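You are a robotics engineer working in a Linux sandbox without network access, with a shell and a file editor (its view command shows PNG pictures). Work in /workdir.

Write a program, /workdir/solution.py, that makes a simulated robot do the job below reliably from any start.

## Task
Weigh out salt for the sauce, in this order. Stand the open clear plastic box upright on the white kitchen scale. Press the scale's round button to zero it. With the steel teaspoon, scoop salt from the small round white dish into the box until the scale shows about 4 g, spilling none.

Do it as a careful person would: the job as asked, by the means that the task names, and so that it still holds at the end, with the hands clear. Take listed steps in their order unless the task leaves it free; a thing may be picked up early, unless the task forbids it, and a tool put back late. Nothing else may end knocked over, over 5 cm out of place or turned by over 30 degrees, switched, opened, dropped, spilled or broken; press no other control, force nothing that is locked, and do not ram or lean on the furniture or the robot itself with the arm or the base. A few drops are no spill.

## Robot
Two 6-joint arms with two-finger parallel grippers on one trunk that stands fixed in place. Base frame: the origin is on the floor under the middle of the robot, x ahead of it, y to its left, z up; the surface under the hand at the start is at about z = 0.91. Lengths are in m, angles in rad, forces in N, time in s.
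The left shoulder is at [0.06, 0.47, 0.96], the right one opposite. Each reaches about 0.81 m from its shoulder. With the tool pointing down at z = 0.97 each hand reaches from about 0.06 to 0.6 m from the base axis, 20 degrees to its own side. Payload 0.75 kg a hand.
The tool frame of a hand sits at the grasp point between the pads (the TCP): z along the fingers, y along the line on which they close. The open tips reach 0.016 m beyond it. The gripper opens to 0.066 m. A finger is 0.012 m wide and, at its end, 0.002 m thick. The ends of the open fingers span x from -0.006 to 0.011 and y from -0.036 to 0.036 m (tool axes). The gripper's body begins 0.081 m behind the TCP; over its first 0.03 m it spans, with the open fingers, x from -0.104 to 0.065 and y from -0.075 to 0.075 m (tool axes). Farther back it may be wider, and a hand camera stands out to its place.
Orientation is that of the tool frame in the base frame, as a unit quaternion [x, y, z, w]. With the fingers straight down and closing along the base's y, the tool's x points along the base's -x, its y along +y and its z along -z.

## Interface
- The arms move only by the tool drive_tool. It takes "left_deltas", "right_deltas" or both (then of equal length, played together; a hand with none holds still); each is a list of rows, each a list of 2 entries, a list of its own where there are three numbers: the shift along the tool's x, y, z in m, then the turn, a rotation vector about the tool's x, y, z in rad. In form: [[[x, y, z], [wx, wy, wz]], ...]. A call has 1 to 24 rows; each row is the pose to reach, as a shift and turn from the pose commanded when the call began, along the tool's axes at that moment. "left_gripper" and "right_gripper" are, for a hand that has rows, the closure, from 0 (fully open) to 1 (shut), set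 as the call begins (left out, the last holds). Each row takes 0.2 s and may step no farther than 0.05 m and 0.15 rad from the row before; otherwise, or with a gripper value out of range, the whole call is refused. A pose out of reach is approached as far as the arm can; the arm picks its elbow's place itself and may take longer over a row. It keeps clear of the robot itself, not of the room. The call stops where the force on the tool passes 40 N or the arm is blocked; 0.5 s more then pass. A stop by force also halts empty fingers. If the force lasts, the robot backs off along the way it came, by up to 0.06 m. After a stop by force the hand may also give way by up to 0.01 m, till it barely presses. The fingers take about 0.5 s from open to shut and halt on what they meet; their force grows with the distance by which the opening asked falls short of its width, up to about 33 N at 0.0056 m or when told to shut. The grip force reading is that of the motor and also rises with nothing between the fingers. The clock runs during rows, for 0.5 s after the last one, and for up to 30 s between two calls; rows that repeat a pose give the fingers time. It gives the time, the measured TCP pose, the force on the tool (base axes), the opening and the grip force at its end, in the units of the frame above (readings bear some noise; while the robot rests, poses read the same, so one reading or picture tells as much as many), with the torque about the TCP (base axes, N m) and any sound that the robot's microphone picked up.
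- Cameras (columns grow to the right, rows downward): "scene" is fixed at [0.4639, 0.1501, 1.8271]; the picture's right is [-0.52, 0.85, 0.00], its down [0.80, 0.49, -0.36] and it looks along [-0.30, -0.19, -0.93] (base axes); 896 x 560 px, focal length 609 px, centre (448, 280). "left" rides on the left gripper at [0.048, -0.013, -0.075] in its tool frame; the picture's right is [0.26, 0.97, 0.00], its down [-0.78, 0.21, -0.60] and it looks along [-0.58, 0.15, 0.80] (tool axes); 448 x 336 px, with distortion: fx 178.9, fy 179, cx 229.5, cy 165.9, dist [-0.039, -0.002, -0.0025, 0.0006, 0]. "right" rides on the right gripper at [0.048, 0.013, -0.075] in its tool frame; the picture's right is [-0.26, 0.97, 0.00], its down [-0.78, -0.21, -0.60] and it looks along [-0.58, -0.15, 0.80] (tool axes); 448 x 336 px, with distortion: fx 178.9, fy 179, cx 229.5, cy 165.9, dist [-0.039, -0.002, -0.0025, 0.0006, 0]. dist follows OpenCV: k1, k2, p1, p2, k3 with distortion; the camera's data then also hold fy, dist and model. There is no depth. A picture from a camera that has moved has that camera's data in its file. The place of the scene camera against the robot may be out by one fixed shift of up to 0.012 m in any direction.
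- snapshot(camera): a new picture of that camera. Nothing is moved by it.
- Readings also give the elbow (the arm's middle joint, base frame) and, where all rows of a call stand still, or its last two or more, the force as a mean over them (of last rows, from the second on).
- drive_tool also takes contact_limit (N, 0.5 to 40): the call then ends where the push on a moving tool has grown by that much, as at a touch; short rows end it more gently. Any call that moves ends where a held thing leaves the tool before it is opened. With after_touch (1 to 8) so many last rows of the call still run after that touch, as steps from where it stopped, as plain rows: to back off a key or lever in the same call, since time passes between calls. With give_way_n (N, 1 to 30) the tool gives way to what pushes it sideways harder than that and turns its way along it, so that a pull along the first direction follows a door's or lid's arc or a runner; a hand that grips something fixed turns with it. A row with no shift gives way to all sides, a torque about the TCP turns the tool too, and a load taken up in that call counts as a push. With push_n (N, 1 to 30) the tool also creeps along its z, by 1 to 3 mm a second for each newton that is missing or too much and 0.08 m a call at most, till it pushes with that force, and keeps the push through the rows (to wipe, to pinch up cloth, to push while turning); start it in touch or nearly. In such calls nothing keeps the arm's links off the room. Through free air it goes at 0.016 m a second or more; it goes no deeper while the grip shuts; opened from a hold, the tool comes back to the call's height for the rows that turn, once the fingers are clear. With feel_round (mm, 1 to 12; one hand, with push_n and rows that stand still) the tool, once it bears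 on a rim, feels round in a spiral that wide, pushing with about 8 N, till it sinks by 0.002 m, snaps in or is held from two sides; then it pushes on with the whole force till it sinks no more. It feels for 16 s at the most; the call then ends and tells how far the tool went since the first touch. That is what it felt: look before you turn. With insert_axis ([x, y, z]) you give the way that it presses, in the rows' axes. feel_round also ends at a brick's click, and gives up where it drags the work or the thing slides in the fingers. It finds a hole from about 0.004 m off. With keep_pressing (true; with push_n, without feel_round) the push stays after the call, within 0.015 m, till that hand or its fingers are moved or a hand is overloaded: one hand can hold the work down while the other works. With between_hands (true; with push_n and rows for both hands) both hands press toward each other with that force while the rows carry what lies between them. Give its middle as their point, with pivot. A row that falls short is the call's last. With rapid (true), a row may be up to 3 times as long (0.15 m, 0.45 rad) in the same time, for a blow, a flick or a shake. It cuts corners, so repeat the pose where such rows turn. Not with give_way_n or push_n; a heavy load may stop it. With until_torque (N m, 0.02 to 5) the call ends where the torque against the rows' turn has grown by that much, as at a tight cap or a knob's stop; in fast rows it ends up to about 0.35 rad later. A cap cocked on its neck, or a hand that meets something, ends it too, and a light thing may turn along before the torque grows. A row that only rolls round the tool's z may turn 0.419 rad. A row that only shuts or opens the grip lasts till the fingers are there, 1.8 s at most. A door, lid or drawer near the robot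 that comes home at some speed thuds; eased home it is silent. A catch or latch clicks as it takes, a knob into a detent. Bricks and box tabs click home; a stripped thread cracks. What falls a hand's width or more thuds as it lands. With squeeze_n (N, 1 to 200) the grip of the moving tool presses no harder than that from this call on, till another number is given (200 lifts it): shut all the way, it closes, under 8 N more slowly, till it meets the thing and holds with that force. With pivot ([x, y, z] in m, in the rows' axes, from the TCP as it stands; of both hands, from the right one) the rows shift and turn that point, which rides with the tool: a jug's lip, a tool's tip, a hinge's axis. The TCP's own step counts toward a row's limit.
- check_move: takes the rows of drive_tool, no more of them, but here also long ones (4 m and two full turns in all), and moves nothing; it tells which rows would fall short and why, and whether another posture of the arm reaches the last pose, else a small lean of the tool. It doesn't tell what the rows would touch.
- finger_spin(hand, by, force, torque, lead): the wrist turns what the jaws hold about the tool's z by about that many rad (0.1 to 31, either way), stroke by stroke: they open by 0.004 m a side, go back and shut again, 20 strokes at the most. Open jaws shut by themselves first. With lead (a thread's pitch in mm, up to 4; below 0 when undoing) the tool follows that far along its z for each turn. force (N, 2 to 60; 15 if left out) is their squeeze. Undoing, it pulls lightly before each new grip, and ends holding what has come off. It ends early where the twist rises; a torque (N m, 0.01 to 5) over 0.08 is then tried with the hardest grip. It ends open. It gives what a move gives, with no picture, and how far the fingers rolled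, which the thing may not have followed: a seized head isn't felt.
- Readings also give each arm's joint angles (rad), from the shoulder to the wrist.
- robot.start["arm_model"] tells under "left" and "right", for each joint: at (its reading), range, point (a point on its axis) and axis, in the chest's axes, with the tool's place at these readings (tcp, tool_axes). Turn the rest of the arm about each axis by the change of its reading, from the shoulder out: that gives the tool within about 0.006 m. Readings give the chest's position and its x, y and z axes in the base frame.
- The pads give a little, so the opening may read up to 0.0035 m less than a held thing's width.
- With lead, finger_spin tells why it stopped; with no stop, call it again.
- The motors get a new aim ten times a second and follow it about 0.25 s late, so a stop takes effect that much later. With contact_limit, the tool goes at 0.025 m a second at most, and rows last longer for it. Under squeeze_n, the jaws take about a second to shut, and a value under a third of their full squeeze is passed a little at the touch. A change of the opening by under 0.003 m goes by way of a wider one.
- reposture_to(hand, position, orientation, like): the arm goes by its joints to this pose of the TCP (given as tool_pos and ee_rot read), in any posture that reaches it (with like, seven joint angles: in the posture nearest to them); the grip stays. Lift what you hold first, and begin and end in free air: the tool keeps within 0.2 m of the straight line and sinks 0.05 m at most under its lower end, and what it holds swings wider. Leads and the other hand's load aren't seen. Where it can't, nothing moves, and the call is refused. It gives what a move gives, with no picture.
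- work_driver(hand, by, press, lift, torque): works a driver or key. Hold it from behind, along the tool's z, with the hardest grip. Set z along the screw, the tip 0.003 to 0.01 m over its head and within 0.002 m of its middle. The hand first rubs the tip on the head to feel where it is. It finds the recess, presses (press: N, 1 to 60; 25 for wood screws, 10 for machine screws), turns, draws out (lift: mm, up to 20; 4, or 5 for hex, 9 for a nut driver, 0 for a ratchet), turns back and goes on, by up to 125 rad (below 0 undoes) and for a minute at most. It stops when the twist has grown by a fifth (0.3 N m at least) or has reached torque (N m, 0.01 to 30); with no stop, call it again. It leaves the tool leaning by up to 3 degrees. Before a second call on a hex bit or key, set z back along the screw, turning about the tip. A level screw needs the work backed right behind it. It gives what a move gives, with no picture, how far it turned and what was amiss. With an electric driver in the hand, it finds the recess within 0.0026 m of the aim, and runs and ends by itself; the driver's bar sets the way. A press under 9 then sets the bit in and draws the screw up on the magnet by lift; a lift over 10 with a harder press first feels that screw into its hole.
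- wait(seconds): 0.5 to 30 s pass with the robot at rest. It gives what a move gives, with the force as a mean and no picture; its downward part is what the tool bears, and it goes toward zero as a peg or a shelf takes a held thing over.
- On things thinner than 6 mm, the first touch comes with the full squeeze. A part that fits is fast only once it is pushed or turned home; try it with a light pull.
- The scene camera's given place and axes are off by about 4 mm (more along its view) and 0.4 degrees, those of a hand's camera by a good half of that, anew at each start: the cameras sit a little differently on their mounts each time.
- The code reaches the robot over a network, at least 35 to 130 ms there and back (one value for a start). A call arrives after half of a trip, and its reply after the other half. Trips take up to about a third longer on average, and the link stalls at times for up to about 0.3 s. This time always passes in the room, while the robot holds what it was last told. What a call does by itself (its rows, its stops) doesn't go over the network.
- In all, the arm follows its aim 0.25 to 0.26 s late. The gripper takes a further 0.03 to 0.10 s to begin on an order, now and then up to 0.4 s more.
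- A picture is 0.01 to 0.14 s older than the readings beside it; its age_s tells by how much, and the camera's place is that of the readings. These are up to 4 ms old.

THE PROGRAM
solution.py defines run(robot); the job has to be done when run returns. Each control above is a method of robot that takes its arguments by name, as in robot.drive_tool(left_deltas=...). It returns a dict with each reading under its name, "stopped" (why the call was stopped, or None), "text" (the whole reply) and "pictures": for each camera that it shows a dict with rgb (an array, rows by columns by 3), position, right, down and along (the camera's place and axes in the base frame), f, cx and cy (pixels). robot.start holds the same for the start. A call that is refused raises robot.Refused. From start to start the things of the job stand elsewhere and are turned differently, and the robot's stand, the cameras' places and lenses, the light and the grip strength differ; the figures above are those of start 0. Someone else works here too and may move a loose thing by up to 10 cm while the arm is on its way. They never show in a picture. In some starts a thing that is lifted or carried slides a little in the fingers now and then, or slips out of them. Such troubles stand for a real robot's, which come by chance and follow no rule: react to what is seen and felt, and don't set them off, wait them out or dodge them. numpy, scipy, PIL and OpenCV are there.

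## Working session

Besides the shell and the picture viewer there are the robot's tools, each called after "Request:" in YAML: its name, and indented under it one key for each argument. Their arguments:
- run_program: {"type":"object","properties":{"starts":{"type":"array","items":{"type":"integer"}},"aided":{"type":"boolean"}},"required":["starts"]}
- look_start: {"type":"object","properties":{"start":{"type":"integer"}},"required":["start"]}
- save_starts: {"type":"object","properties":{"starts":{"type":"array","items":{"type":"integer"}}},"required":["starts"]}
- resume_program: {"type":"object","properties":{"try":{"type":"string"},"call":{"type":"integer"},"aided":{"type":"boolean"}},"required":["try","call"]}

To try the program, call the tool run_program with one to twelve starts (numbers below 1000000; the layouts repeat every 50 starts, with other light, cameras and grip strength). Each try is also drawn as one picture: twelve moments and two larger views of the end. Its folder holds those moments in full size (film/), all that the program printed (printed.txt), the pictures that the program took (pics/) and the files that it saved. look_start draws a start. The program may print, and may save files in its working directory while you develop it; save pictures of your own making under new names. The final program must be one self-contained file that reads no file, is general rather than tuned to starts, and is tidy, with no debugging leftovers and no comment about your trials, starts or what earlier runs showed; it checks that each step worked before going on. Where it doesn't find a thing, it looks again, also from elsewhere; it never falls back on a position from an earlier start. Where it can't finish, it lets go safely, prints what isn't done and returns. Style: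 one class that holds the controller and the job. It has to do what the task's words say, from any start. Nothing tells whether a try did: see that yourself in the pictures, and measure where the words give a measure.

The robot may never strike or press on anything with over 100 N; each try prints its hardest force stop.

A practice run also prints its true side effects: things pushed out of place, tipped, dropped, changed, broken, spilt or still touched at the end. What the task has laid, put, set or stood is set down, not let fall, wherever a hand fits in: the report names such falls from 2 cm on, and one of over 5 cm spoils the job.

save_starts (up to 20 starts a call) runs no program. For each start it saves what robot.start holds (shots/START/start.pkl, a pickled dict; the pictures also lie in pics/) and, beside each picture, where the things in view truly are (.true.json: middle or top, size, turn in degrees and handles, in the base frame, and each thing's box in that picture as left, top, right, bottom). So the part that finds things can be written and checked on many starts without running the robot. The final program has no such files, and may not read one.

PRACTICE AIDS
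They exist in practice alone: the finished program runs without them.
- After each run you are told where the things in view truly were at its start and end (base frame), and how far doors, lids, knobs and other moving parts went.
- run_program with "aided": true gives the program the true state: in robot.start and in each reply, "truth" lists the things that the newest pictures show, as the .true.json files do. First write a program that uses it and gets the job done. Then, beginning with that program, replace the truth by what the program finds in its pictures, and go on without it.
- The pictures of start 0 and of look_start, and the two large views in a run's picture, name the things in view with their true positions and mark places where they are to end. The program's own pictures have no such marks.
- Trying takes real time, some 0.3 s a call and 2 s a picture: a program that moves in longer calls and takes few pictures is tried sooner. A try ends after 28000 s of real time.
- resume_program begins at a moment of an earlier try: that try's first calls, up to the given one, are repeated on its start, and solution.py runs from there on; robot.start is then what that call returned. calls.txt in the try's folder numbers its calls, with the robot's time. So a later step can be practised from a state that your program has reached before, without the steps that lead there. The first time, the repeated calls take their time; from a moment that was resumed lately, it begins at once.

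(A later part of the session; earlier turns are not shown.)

View /workdir/tmp/m0.png

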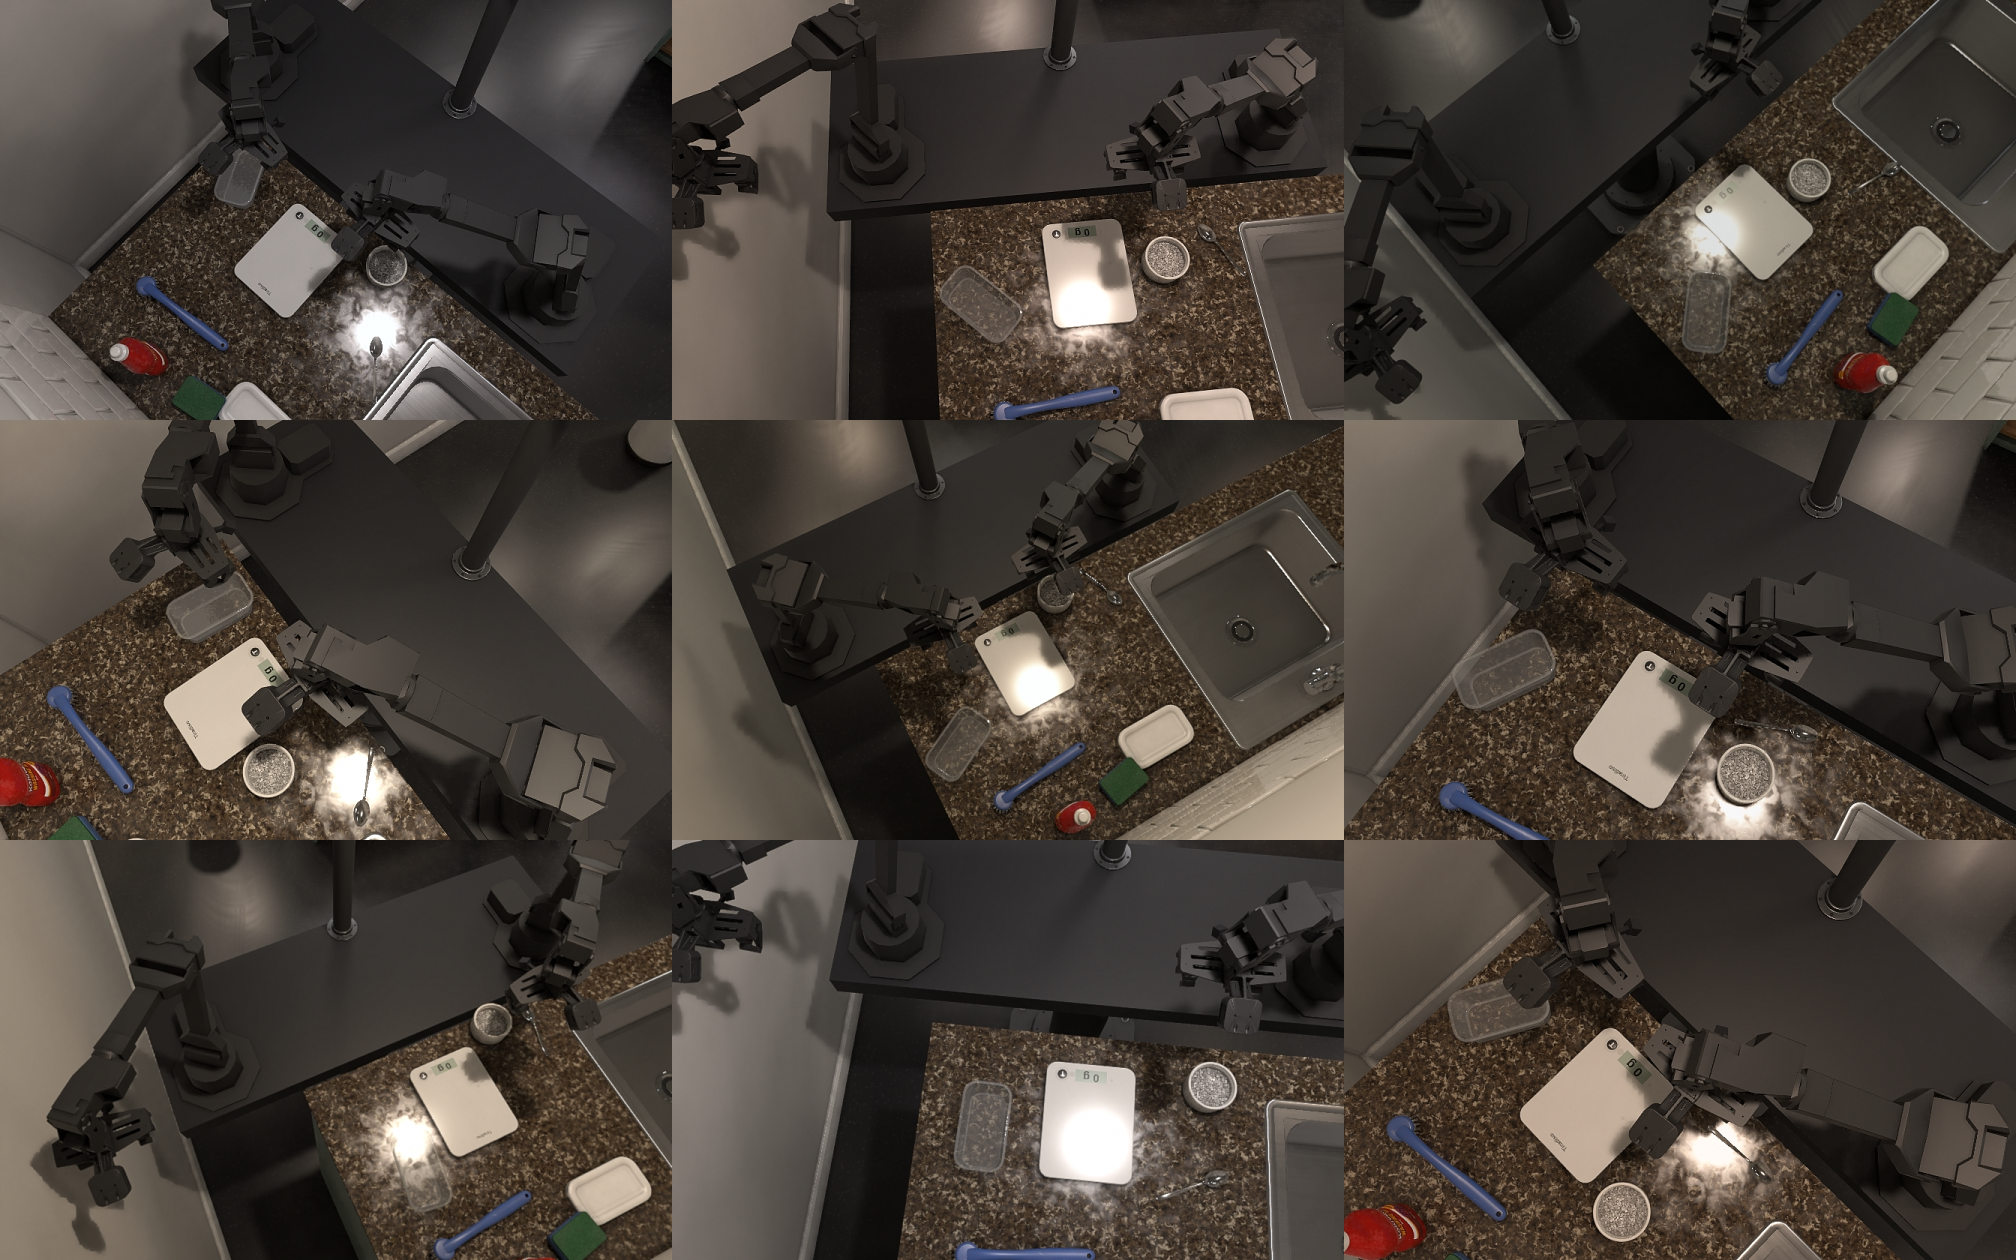

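View /workdir/tmp/m1.png

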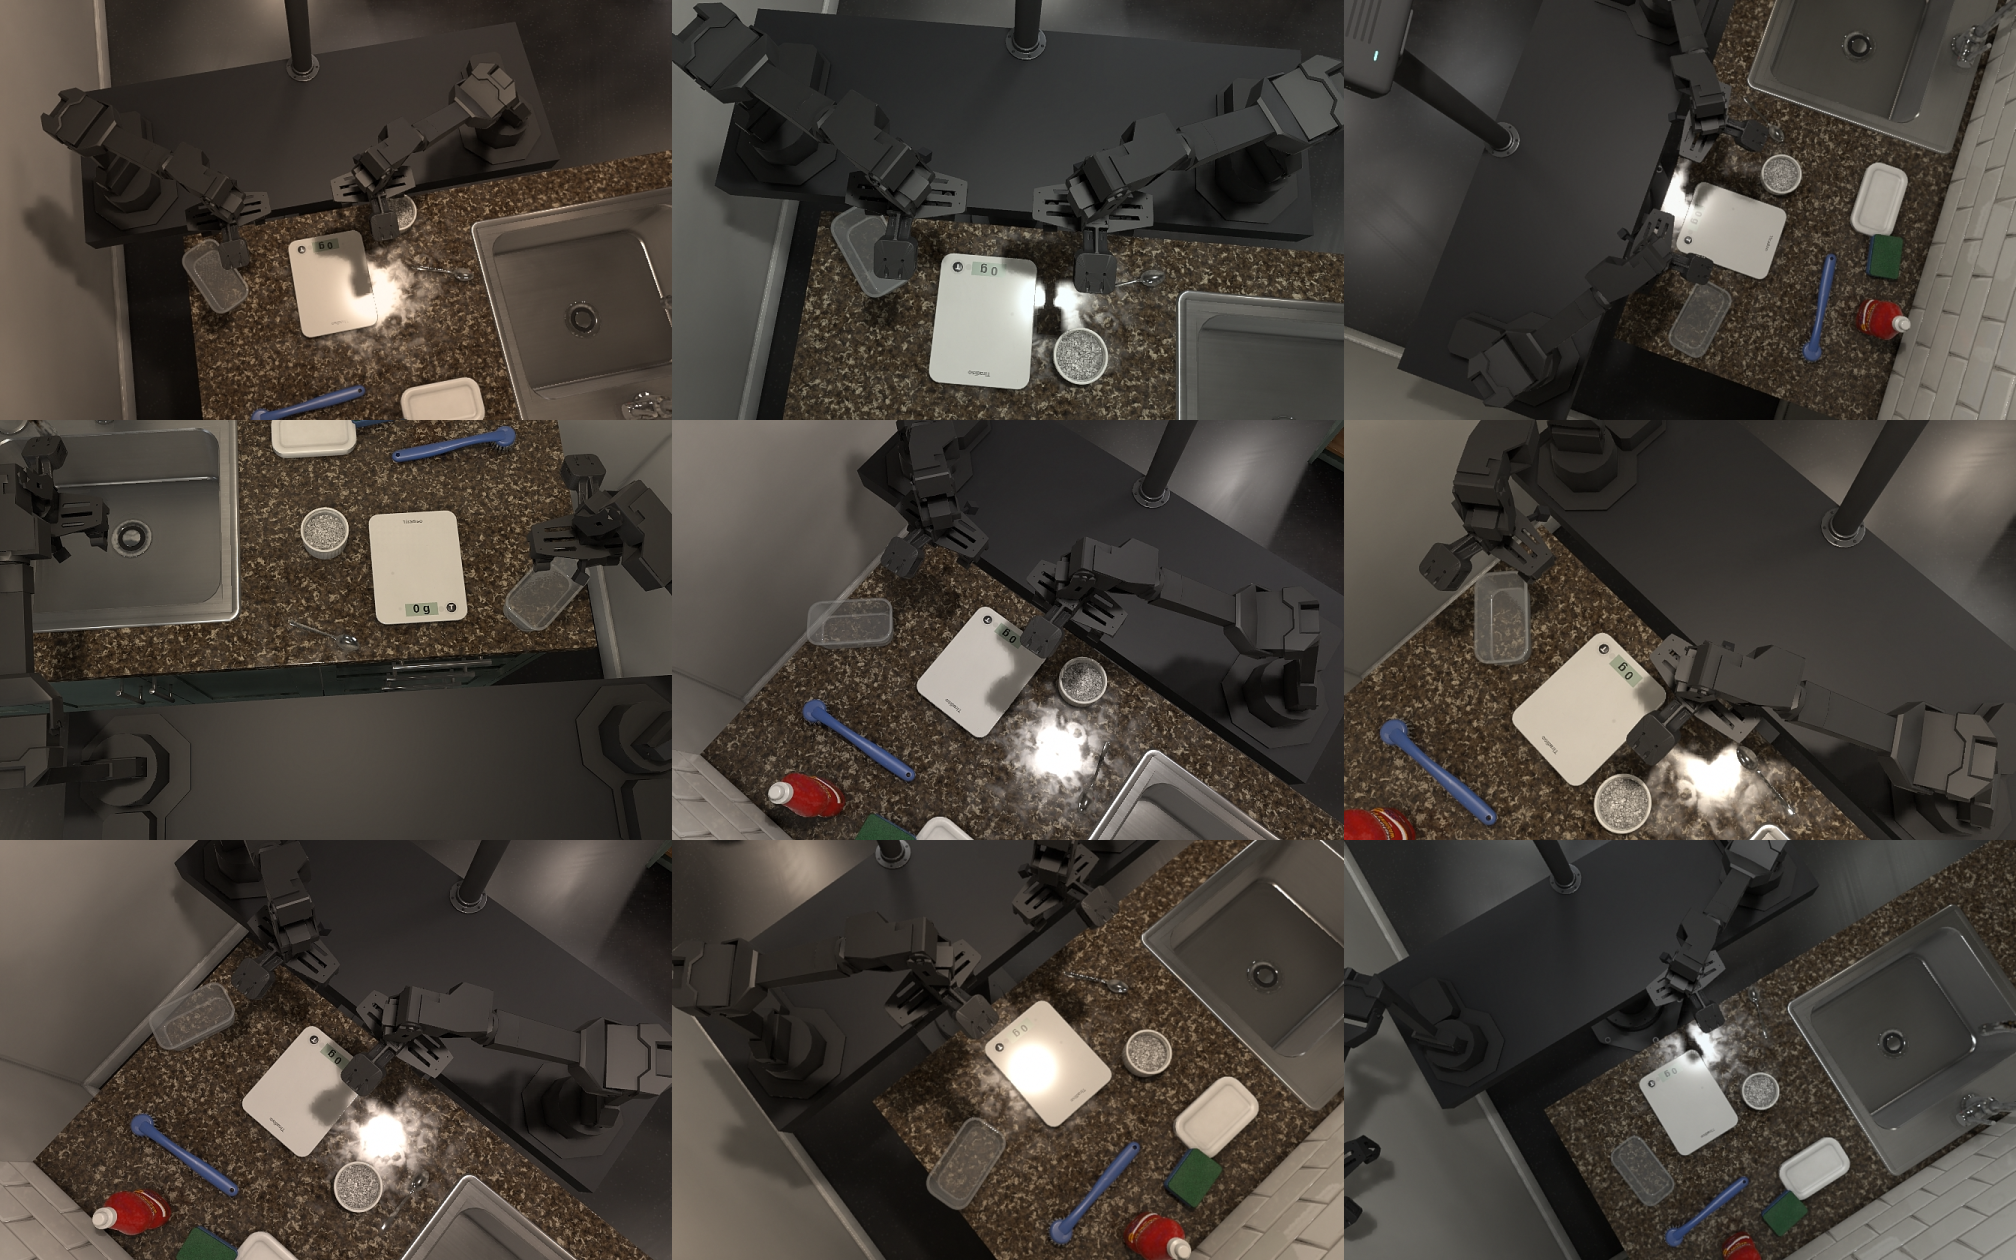

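```bash
cd /workdir; cat > tools/summ.py <<'E'
import pickle,json,glob,os,numpy as np
for i in sorted(int(d) for d in os.listdir('shots')):
    s=pickle.load(open(f'shots/{i}/start.pkl','rb'))
    th={}
    for c in ['scene','left','right']:
        for t in json.load(open(f'shots/{i}/pics/000_{c}.true.json'))['things']: th.setdefault(t['name'],t)
    f=lambda n:('%.3f,%.3f,%4d'%(*th[n].get('centre')[:2],th[n].get('yaw',0))) if n in th else None
    print(i,'|'.join(str(f(n)) for n in ['food box','kitchen scale','salt dish','teaspoon']), 'L',np.round(s['left_tool_pos'],2),'R',np.round(s['right_tool_pos'],2))
E
python3 tools/summ.py | tail -14
python3 - <<'E'
import cv2,numpy as np
im=cv2.imread('/workdir/shots/11/pics/000_scene.png')
a=cv2.resize(im[250:540,180:700],None,fx=3,fy=3,interpolation=cv2.INTER_CUBIC)
cv2.imwrite('/workdir/tmp/a.png',a)
ims=[cv2.imread(f'/workdir/shots/{i}/pics/000_{c}.png') for i in (4,7,11) for c in ('left','right')]
cv2.imwrite('/workdir/tmp/b.png',cv2.resize(np.vstack([np.hstack(ims[0::2]),np.hstack(ims[1::2])]),None,fx=1.4,fy=1.4,interpolation=cv2.INTER_CUBIC))
E
```

```text
21 0.565,-0.209,-106|0.450,0.020, -90|0.358,0.180,  72|0.520,0.235,-120 L [0.27 0.11 1.15] R [ 0.25 -0.66  1.14]
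22 0.442,-0.194, 138|0.400,0.020, -90|0.329,0.187, -98|0.348,0.335,  -7 L [0.27 0.11 1.12] R [ 0.27 -0.1   1.12]
23 0.468,-0.281,   4|0.400,-0.030, -90|0.323,0.120, 176|0.443,0.235, -21 L [0.29 0.05 1.12] R [ 0.3  -0.19  1.14]
24 0.388,-0.334, 120|0.400,-0.080, -90|0.530,0.087, 101|0.326,0.101, -25 L [0.3  0.47 1.16] R [ 0.3  -0.29  1.18]
25 0.446,-0.266, 149|0.450,-0.080, -90|0.490,0.081, -11|0.306,0.169, -92 L [0.4  0.47 1.12] R [ 0.29 -0.21  1.12]
26 0.501,-0.243,-160|0.450,0.020, -90|0.319,0.197, -81|0.495,0.298,  37 L [0.27 0.1  1.12] R [ 0.26 -0.65  1.11]
27 0.367,-0.225,-153|0.400,-0.030, -90|0.475,0.146, -22|0.279,0.165, -68 L [0.28 0.07 1.12] R [ 0.3  -0.19  1.12]
28 0.480,-0.290, 172|0.400,-0.080, -90|0.349,0.082, -25|0.507,0.172,  38 L [0.28 0.06 1.12] R [ 0.22 -0.69  1.12]
29 0.406,-0.276, 133|0.500,-0.030, -90|0.420,0.156, -35|0.528,0.252,-174 L [0.27 0.1  1.12] R [ 0.26 -0.13  1.12]
30 0.375,-0.254, -79|0.400,-0.030, -90|0.384,0.245, -92|0.501,0.214, 103 L [0.27 0.11 1.12] R [ 0.26 -0.13  1.16]
31 0.332,-0.284,  64|0.450,-0.080, -90|0.493,0.086,  97|0.300,0.190, -95 L [0.4  0.47 1.12] R [ 0.32 -0.27  1.12]
32 0.377,-0.284,  57|0.400,-0.030, -90|0.333,0.136,-107|0.327,0.258, 161 L [0.28 0.09 1.12] R [ 0.31 -0.18  1.12]
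33 0.378,-0.282, -60|0.400,-0.030, -90|0.458,0.146,-102|0.372,0.264,-148 L [0.28 0.08 1.12] R [ 0.3  -0.19  1.15]
34 0.313,-0.238,-177|0.400,-0.030, -90|0.398,0.122,  11|0.322,0.277,  13 L [0.27 0.11 1.12] R [ 0.3  -0.18  1.12]
```

View /workdir/tmp/a.png

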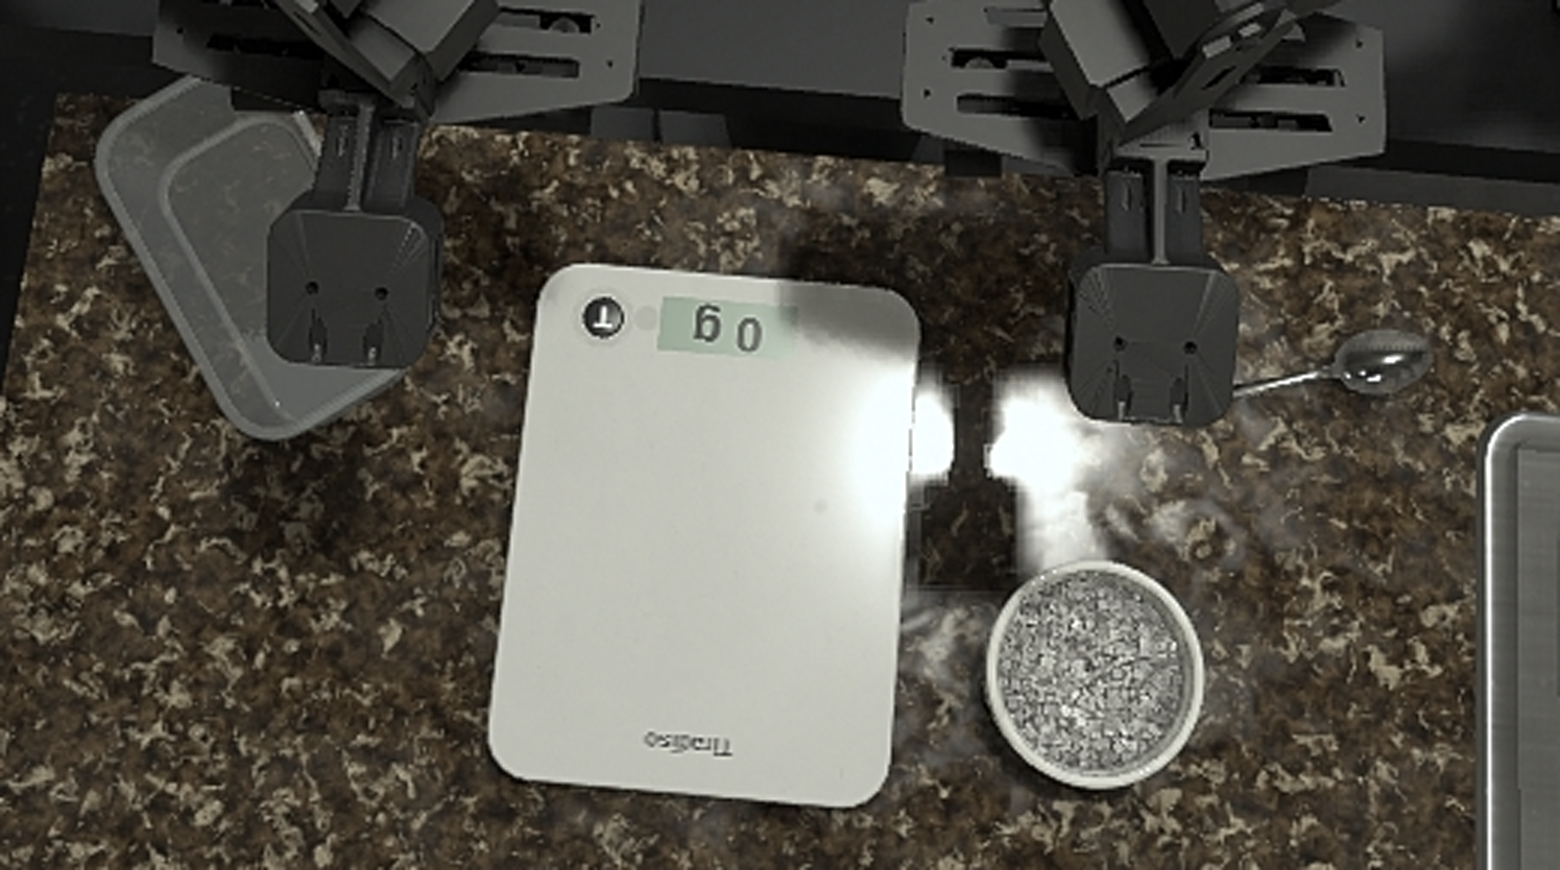

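View /workdir/tmp/b.png

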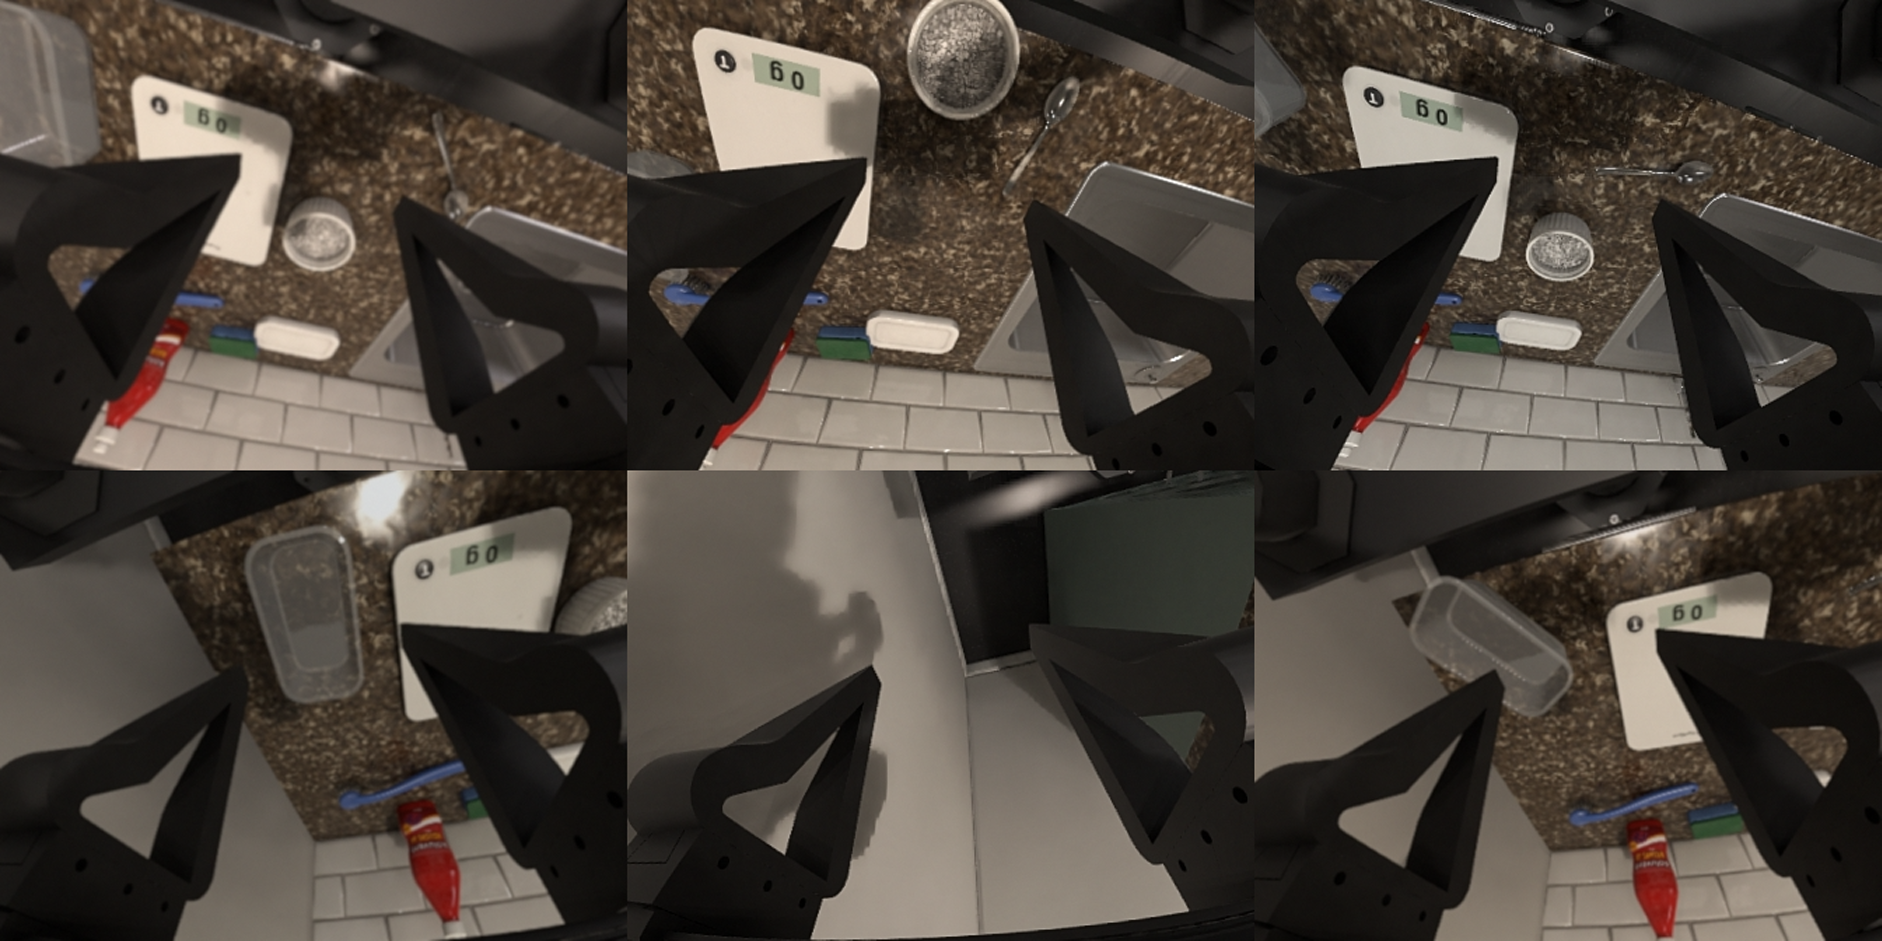

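```bash
cd /workdir; cat > solution.py <<'E'
import time, pickle, numpy as np, os, sys
from scipy.spatial.transform import Rotation as Rot
def run(robot):
    print(os.getcwd(), os.listdir('.'), os.cpu_count(), sys.version)
    print([m for m in dir(robot) if not m.startswith('_')])
    print(robot.start.keys()); print(robot.start.get('truth'))
    log=[]
    def call(name,**k):
        t=time.time(); r=getattr(robot,name)(**k); print('==',name,'%.2f s'%(time.time()-t), list(r.get('pictures',{}) or {}), [x for x in r.keys()] if len(log)<3 else ''); print(r['text']); log.append((name,k,r)); return r
    z=[0,0,0]
    call('drive_tool',left_deltas=[[[0,0.03*i,-0.01*i],z] for i in range(1,9)],right_deltas=[[[0,-0.02*i,-0.01*i],z] for i in range(1,9)])
    call('snapshot',camera='scene')
    call('check_move',left_deltas=[[[-0.2,0,0.2],z],[[-0.6,0,0.2],z]])
    call('wait',seconds=2)
    call('drive_tool',left_deltas=[[z,z]]*3,left_gripper=1.0)
    call('snapshot',camera='left')
    call('reposture_to',hand='left',position=[0.35,0.22,1.05],orientation=[0,1,0,0])
    call('snapshot',camera='left')
    call('reposture_to',hand='right',position=[0.35,-0.22,1.1],orientation=[0,1,0,0])
    call('snapshot',camera='right')
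    pickle.dump(log,open('log.pkl','wb'))
E
```

```text
(no output)
```

Request:
run_program:
  starts: [0]
  aided: true

```text
start 0: the program ran to its end; ended at 9 s after 10 calls; force stops 0; side effects: none; picture: runs/003_start0/film.png
truly, at the start (base frame, m): food box middle [0.308, -0.23, 0.94], turned 69.0 degrees; kitchen scale pan top [0.418, -0.03, 0.928], turned -90.0 degrees; kitchen scale tare button middle [0.314, -0.085, 0.929], slid to -0.0 (shut 0.0, open 0.002); teaspoon middle [0.357, 0.225, 0.917], turned 169.0 degrees; salt dish middle [0.341, 0.123, 0.933], turned 97.0 degrees; kitchen scale middle [0.4, -0.03, 0.919], turned -90.0 degrees; top sink unit drawer middle [0.475, -0.08, 0.788], slid to 0.0 (shut 0.0, open 0.475); dish brush middle [0.648, -0.13, 0.93], turned -85.0 degrees
truly, at the end (base frame, m): food box middle [0.308, -0.23, 0.94], turned 69.0 degrees; kitchen scale pan top [0.418, -0.03, 0.928], turned -90.0 degrees; kitchen scale tare button middle [0.314, -0.085, 0.929], slid to -0.0 (shut 0.0, open 0.002); teaspoon middle [0.357, 0.225, 0.917], turned 169.0 degrees; salt dish middle [0.341, 0.123, 0.933], turned 97.0 degrees; kitchen scale middle [0.4, -0.03, 0.919], turned -90.0 degrees; dish brush middle [0.648, -0.13, 0.93], turned -85.0 degrees; lid middle [0.7, 0.15, 0.919], turned -90.0 degrees; washing-up liquid middle [0.758, -0.11, 1.022], turned -90.0 degrees
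truly, parts that move: kitchen scale tare button slides from 0 (shut) to 2 (open) mm: -0 at the start, -0 to -0 on the way, -0 at the end; top sink unit drawer slides from 0 (shut) to 475 (open) mm: 0 at the start, 0 to 0 on the way, 0 at the end
 0.0, 0.96]
chest axes: [[1.0, 0.0, 0.0], [0.0, 1.0, 0.0], [0.0, 0.0, 1.0]]
== drive_tool 0.84 s [] 
t: 6.5
left_tool_pos: [0.2839, 0.3135, 1.2023]
left_ee_rot: [0.0, 1.0, 0.004, -0.007]
left_ft_force: [3.5, -2.5, -0.2]
left_mean force: [4.7, -3.67, 1.91]
left_moment: [-0.26, -0.2, 0.01]
left_finger_gap: 0.0
left_grasp_force: 25.7
left_joint angles: [0.609, -0.166, 0.0, 1.265, 0.002, 2.059, 0.611]
left_elbow: [0.0684, 0.4651, 1.2667]
right_tool_pos: [0.2963, -0.3571, 1.1991]
right_ee_rot: [0.001, 1.0, -0.003, -0.011]
right_ft_force: [2.3, 2.1, -4.2]
right_mean force: [1.87, 2.26, -5.18]
right_moment: [0.1, -0.33, -0.08]
right_finger_gap: 0.0661
right_grasp_force: 0.0
right_joint angles: [0.443, -0.204, 0.0, 1.318, 0.005, 2.053, 0.445]
right_elbow: [0.0556, -0.4732, 1.2646]
left joints allow a turn about the tool's z of: [3.665, -2.443]
chest position: [0.0002, 0.0, 0.96]
chest axes: [[1.0, 0.0, 0.0], [0.0, 1.0, 0.0], [0.0, 0.0, 1.0]]
== snapshot 0.77 s ['left'] 
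taken
== reposture_to 0.98 s [] 
t: 7.9
left_tool_pos: [0.3502, 0.2213, 1.0504]
left_ee_rot: [0.0, 1.0, 0.0, 0.0]
left_ft_force: [2.2, -1.9, 6.4]
left_moment: [0.15, 0.21, -0.01]
left_finger_gap: 0.0
left_grasp_force: 25.6
left_joint angles: [0.709, 0.077, 0.0, 1.51, 0.0, 1.557, 0.709]
left_elbow: [0.1232, 0.4155, 1.2549]
right_tool_pos: [0.296, -0.3572, 1.1992]
right_ee_rot: [0.001, 1.0, -0.003, -0.011]
right_ft_force: [2.7, 3.4, -3.2]
right_moment: [0.05, -0.3, -0.09]
right_finger_gap: 0.0661
right_grasp_force: 0.0
right_joint angles: [0.443, -0.206, 0.0, 1.316, 0.005, 2.053, 0.445]
right_elbow: [0.0556, -0.4732, 1.2646]
chest position: [0.0002, 0.0, 0.96]
chest axes: [[1.0, 0.0, 0.0], [0.0, 1.0, 0.0], [0.0, 0.0, 1.0]]
== snapshot 0.95 s ['left'] 
taken
== reposture_to 1.05 s [] 
t: 9.2
left_tool_pos: [0.3502, 0.221, 1.0484]
left_ee_rot: [-0.001, 1.0, 0.001, -0.002]
left_ft_force: [1.2, -0.2, 4.3]
left_moment: [0.15, 0.2, -0.05]
left_finger_gap: 0.0
left_grasp_force: 25.4
left_joint angles: [0.709, 0.08, 0.0, 1.51, 0.0, 1.555, 0.71]
left_elbow: [0.1243, 0.4151, 1.2527]
right_tool_pos: [0.35, -0.2221, 1.1003]
right_ee_rot: [0.0, 1.0, 0.001, -0.002]
right_ft_force: [1.9, 0.6, 6.2]
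right_moment: [-0.17, 0.28, 0.01]
right_finger_gap: 0.0661
right_grasp_force: 0.0
right_joint angles: [0.703, 0.089, 0.0, 1.326, 0.005, 1.73, 0.705]
right_elbow: [0.1222, -0.412, 1.2546]
chest position: [0.0002, 0.0, 0.96]
chest axes: [[1.0, 0.0, 0.0], [0.0, 1.0, 0.0], [0.0, 0.0, 1.0]]
== snapshot 0.60 s ['right'] 
taken
```

```bash
cd /workdir; find runs -type f | head -50; head -120 runs/003_start0/printed.txt | cut -c1-900; cat runs/003_start0/calls.txt | cut -c1-200
```

```text
runs/003_start0/film/01_0s.png
runs/003_start0/film/03_2s.png
runs/003_start0/film/11_9s.png
runs/003_start0/film/10_9s.png
runs/003_start0/film/09_8s.png
runs/003_start0/film/08_8s.png
runs/003_start0/film/05_2s.png
runs/003_start0/film/00_0s.png
runs/003_start0/film/02_2s.png
runs/003_start0/film/04_2s.png
runs/003_start0/film/07_8s.png
runs/003_start0/film/06_8s.png
runs/003_start0/calls.txt
runs/003_start0/solution.py
runs/003_start0/printed.txt
runs/003_start0/pics/011_right.json
runs/003_start0/pics/000_scene.png
runs/003_start0/pics/000_left.json
runs/003_start0/pics/000_left.png
runs/003_start0/pics/002_scene.png
runs/003_start0/pics/006_left.json
runs/003_start0/pics/000_scene.json
runs/003_start0/pics/011_right.png
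runs/003_start0/pics/006_left.png
runs/003_start0/pics/000_right.png
runs/003_start0/pics/009_left.json
runs/003_start0/pics/002_scene.json
runs/003_start0/pics/009_left.png
runs/003_start0/pics/000_right.json
runs/003_start0/log.pkl
runs/003_start0/film.png
/workdir/runs/003_start0 ['.link', 'solution.py', 'printed.txt', 'pics'] 2 3.13.15 (main, Aug  5 2026, 12:25:43) [GCC 15.3.0]
['Refused', 'start']
dict_keys(['stopped', 'text', 't', 'left_tool_pos', 'left_ee_rot', 'left_ft_force', 'left_moment', 'left_finger_gap', 'left_grasp_force', 'left_joint angles', 'left_elbow', 'right_tool_pos', 'right_ee_rot', 'right_ft_force', 'right_moment', 'right_finger_gap', 'right_grasp_force', 'right_joint angles', 'right_elbow', 'chest position', 'chest axes', 'truth', 'pictures', 'arm_model'])
[{'name': 'food box', 'centre': [0.308, -0.23, 0.94], 'size': [0.162, 0.09, 0.061], 'yaw': 69.0, 'tilt': 0, 'foot_top_z': [0.91, 0.971]}, {'name': 'kitchen scale pan', 'top': [0.418, -0.03, 0.928], 'size': [0.146, 0.14], 'yaw': -90.0}, {'name': 'kitchen scale tare button', 'centre': [0.314, -0.085, 0.929], 'handles': [[0.314, -0.085, 0.931]], 'moves': 'slides', 'axis': [0.0, 0.0, -1.0], 'now': -0.0, 'shut_open': [0.0, 0.002]}, {'name': 'teaspoon', 'centre': [0.357, 0.225, 0.917], 'size': [0.14, 0.029, 0.014], 'yaw': 169.0, 'tilt': 0, 'foot_top_z': [0.91, 0.924], 'handles': [[0.376, 0.221, 0.917]]}, {'name': 'salt dish', 'centre': [0.341, 0.123, 0.933], 'size': [0.09, 0.088, 0.046], 'yaw': 97.0, 'tilt': 0, 'foot_top_z': [0.91, 0.956]}, {'name': 'kitchen scale', 'centre': [0.4, -0.03, 0.919], 'size': [0.17, 0.22, 0.018], 'yaw': -90.0, 'tilt': 0, 'foot_top_z': [0.91, 0.928]}, {'name': 'top 
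== drive_tool 1.51 s [] ['stopped', 'text', 't', 'left_tool_pos', 'left_ee_rot', 'left_ft_force', 'left_moment', 'left_finger_gap', 'left_grasp_force', 'left_joint angles', 'left_elbow', 'right_tool_pos', 'right_ee_rot', 'right_ft_force', 'right_moment', 'right_finger_gap', 'right_grasp_force', 'right_joint angles', 'right_elbow', "left joints allow a turn about the tool's z of", "right joints allow a turn about the tool's z of", 'chest position', 'chest axes', 'truth', 'pictures']
t: 2.2
left_tool_pos: [0.2852, 0.3112, 1.2023]
left_ee_rot: [0.0, 1.0, 0.003, -0.004]
left_ft_force: [10.4, -8.1, 12.3]
left_moment: [-0.14, -0.27, 0.09]
left_finger_gap: 0.066
left_grasp_force: 0.0
left_joint angles: [0.613, -0.162, 0.0, 1.262, 0.0, 2.051, 0.613]
left_elbow: [0.0685, 0.4653, 1.2685]
right_tool_pos: [0.2963, -0.3564, 1.1975]
right_ee_rot: [0.0, 1.0, -0.004, -0.012]
right_ft_force: [0.5, 0.9, -7.4]
right_moment: [0.11, -0.32, -0.09]
right_finger_gap: 0.0661
right_grasp_force: 0.1
right_joint angles: [0.445, -0.204, 0.0, 1.321, 0.003, 2.049, 0.447]
right_elbow: [0.056, -0.4732, 1.2664]
left joints allow a turn about the tool's z of: [3.665, -2.443]
right joints allow a turn about the tool's z of: [2.618, -3.491]
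chest position: [0.0002, 0.0, 0.96]
chest axes: [[1.0, 0.0, 0.0], [0.0, 1.0, 0.0], [0.0, 0.0, 1.0]]
== snapshot 1.07 s ['scene'] ['stopped', 'text', 'taken', 'truth', 'pictures']
taken
== check_move 0.23 s [] ['stopped', 'text', 'left hand would fall short', 'truth', 'pictures']
left hand would fall short: row 2 (row 2: the arm is stretched; short by 0.289 m and 0.0 rad; no clear posture reaches the last pose from here)
== wait 1.28 s [] 
t: 4.9
left_tool_pos: [0.2847, 0.3127, 1.2022]
left_ee_rot: [0.0, 1.0, 0.003, -0.004]
left_ft_force: [8.6, -6.3, 9.6]
left_mean force: [9.9, -8.31, 10.78]
left_moment: [-0.05, -0.29, 0.09]
left_finger_gap: 0.066
left_grasp_force: 0.0
left_joint angles: [0.609, -0.166, 0.0, 1.265, 0.002, 2.054, 0.611]
left_elbow: [0.0676, 0.4668, 1.2672]
right_tool_pos: [0.2964, -0.357, 1.1987]
right_ee_rot: [0.001, 1.0, -0.004, -0.011]
right_ft_force: [1.6, 1.8, -6.0]
right_mean force: [1.11, 2.09, -6.92]
right_moment: [0.07, -0.36, -0.1]
right_finger_gap: 0.0661
right_grasp_force: 0.1
right_joint angles: [0.443, -0.204, 0.0, 1.318, 0.005, 2.051, 0.445]
right_elbow: [0.056, -0.4732, 1.2664]
chest position: [0.0002, 0.0, 0.96]
chest axes: [[1.0, 0.0, 0.0], [0.0, 1.0, 0.0], [0.0, 0.0, 1.0]]
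== drive_tool 0.84 s [] 
t: 6.5
left_tool_pos: [0.2839, 0.3135, 1.2023]
left_ee_rot: [0.0, 1.0, 0.004, -0.007]
left_ft_force: [3.5, -2.5, -0.2]
left_mean force: [4.7, -3.67, 1.91]
left_moment: [-0.26, -0.2, 0.01]
left_finger_gap: 0.0
left_grasp_force: 25.7
left_joint angles: [0.609, -0.166, 0.0, 1.265, 0.002, 2.059, 0.611]
left_elbow: [0.0684, 0.4651, 1.2667]
right_tool_pos: [0.2963, -0.3571, 1.1991]
right_ee_rot: [0.001, 1.0, -0.003, -0.011]
right_ft_force: [2.3, 2.1, -4.2]
right_mean force: [1.87, 2.26, -5.18]
right_moment: [0.1, -0.33, -0.08]
right_finger_gap: 0.0661
right_grasp_force: 0.0
right_joint angles: [0.443, -0.204, 0.0, 1.318, 0.005, 2.053, 0.445]
right_elbow: [0.0556, -0.4732, 1.2646]
left joints allow a turn about the tool's z of: [3.665, -2.443]
chest position: [0.0002, 0.0, 0.96]
chest axes: [[1.0, 0.0, 0.0], [0.0, 1.0, 0.0], [0.0, 0.0, 1.0]]
== snapshot 0.77 s ['left'] 
taken
== reposture_to 0.98 s [] 
t: 7.9
left_tool_pos: [0.3502, 0.2213, 1.0504]
left_ee_rot: [0.0, 1.0, 0.0, 0.0]
left_ft_force: [2.2, -1.9, 6.4]
left_moment: [0.15, 0.21, -0.01]
left_finger_gap: 0.0
left_grasp_force: 25.6
left_joint angles: [0.709, 0.077, 0.0, 1.51, 0.0, 1.557, 0.709]
left_elbow: [0.1232, 0.4155, 1.2549]
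right_tool_pos: [0.296, -0.3572, 1.1992]
right_ee_rot: [0.001, 1.0, -0.003, -0.011]
right_ft_force: [2.7, 3.4, -3.2]
right_moment: [0.05, -0.3, -0.09]
right_finger_gap: 0.0661
right_grasp_force: 0.0
right_joint angles: [0.443, -0.206, 0.0, 1.316, 0.005, 2.053, 0.445]
right_elbow: [0.0556, -0.4732, 1.2646]
chest position: [0.0002, 0.0, 0.96]
chest axes: [[1.0, 0.0, 0.0], [0.0, 1.0, 0.0], [0.0, 0.0, 1.0]]
== snapshot 0.95 s ['left'] 
taken
== reposture_to 1.05 s [] 
t: 9.2
left_tool_pos: [0.3502, 0.221, 1.0484]
left_ee_rot: [-0.001, 1.0, 0.001, -0.002]
left_ft_force: [1.2, -0.2, 4.3]
left_moment: [0.15, 0.2, -0.05]
left_finger_gap: 0.0
left_grasp_force: 25.4
left_joint angles: [0.709, 0.08, 0.0, 1.51, 0.0, 1.555, 0.71]
left_elbow: [0.1243, 0.4151, 1.2527]
right_tool_pos: [0.35, -0.2221, 1.1003]
right_ee_rot: [0.0, 1.0, 0.001, -0.002]
right_ft_force: [1.9, 0.6, 6.2]
right_moment: [-0.17, 0.28, 0.01]
right_finger_gap: 0.0661
right_grasp_force: 0.0
right_joint angles: [0.703, 0.089, 0.0, 1.326, 0.005, 1.73, 0.705]
right_elbow: [0.1222, -0.412, 1.2546]
chest position: [0.0002, 0.0, 0.96]
chest axes: [[1.0, 0.0, 0.0], [0.0, 1.0, 0.0], [0.0, 0.0, 1.0]]
== snapshot 0.60 s ['right'] 
1 2.2 s drive_tool
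2 2.3 s snapshot
3 2.3 s check_move
4 4.9 s wait
5 6.5 s drive_tool
6 6.6 s snapshot
7 7.9 s reposture_to
8 8.0 s snapshot
9 9.2 s reposture_to
10 9.2 s snapshot
```

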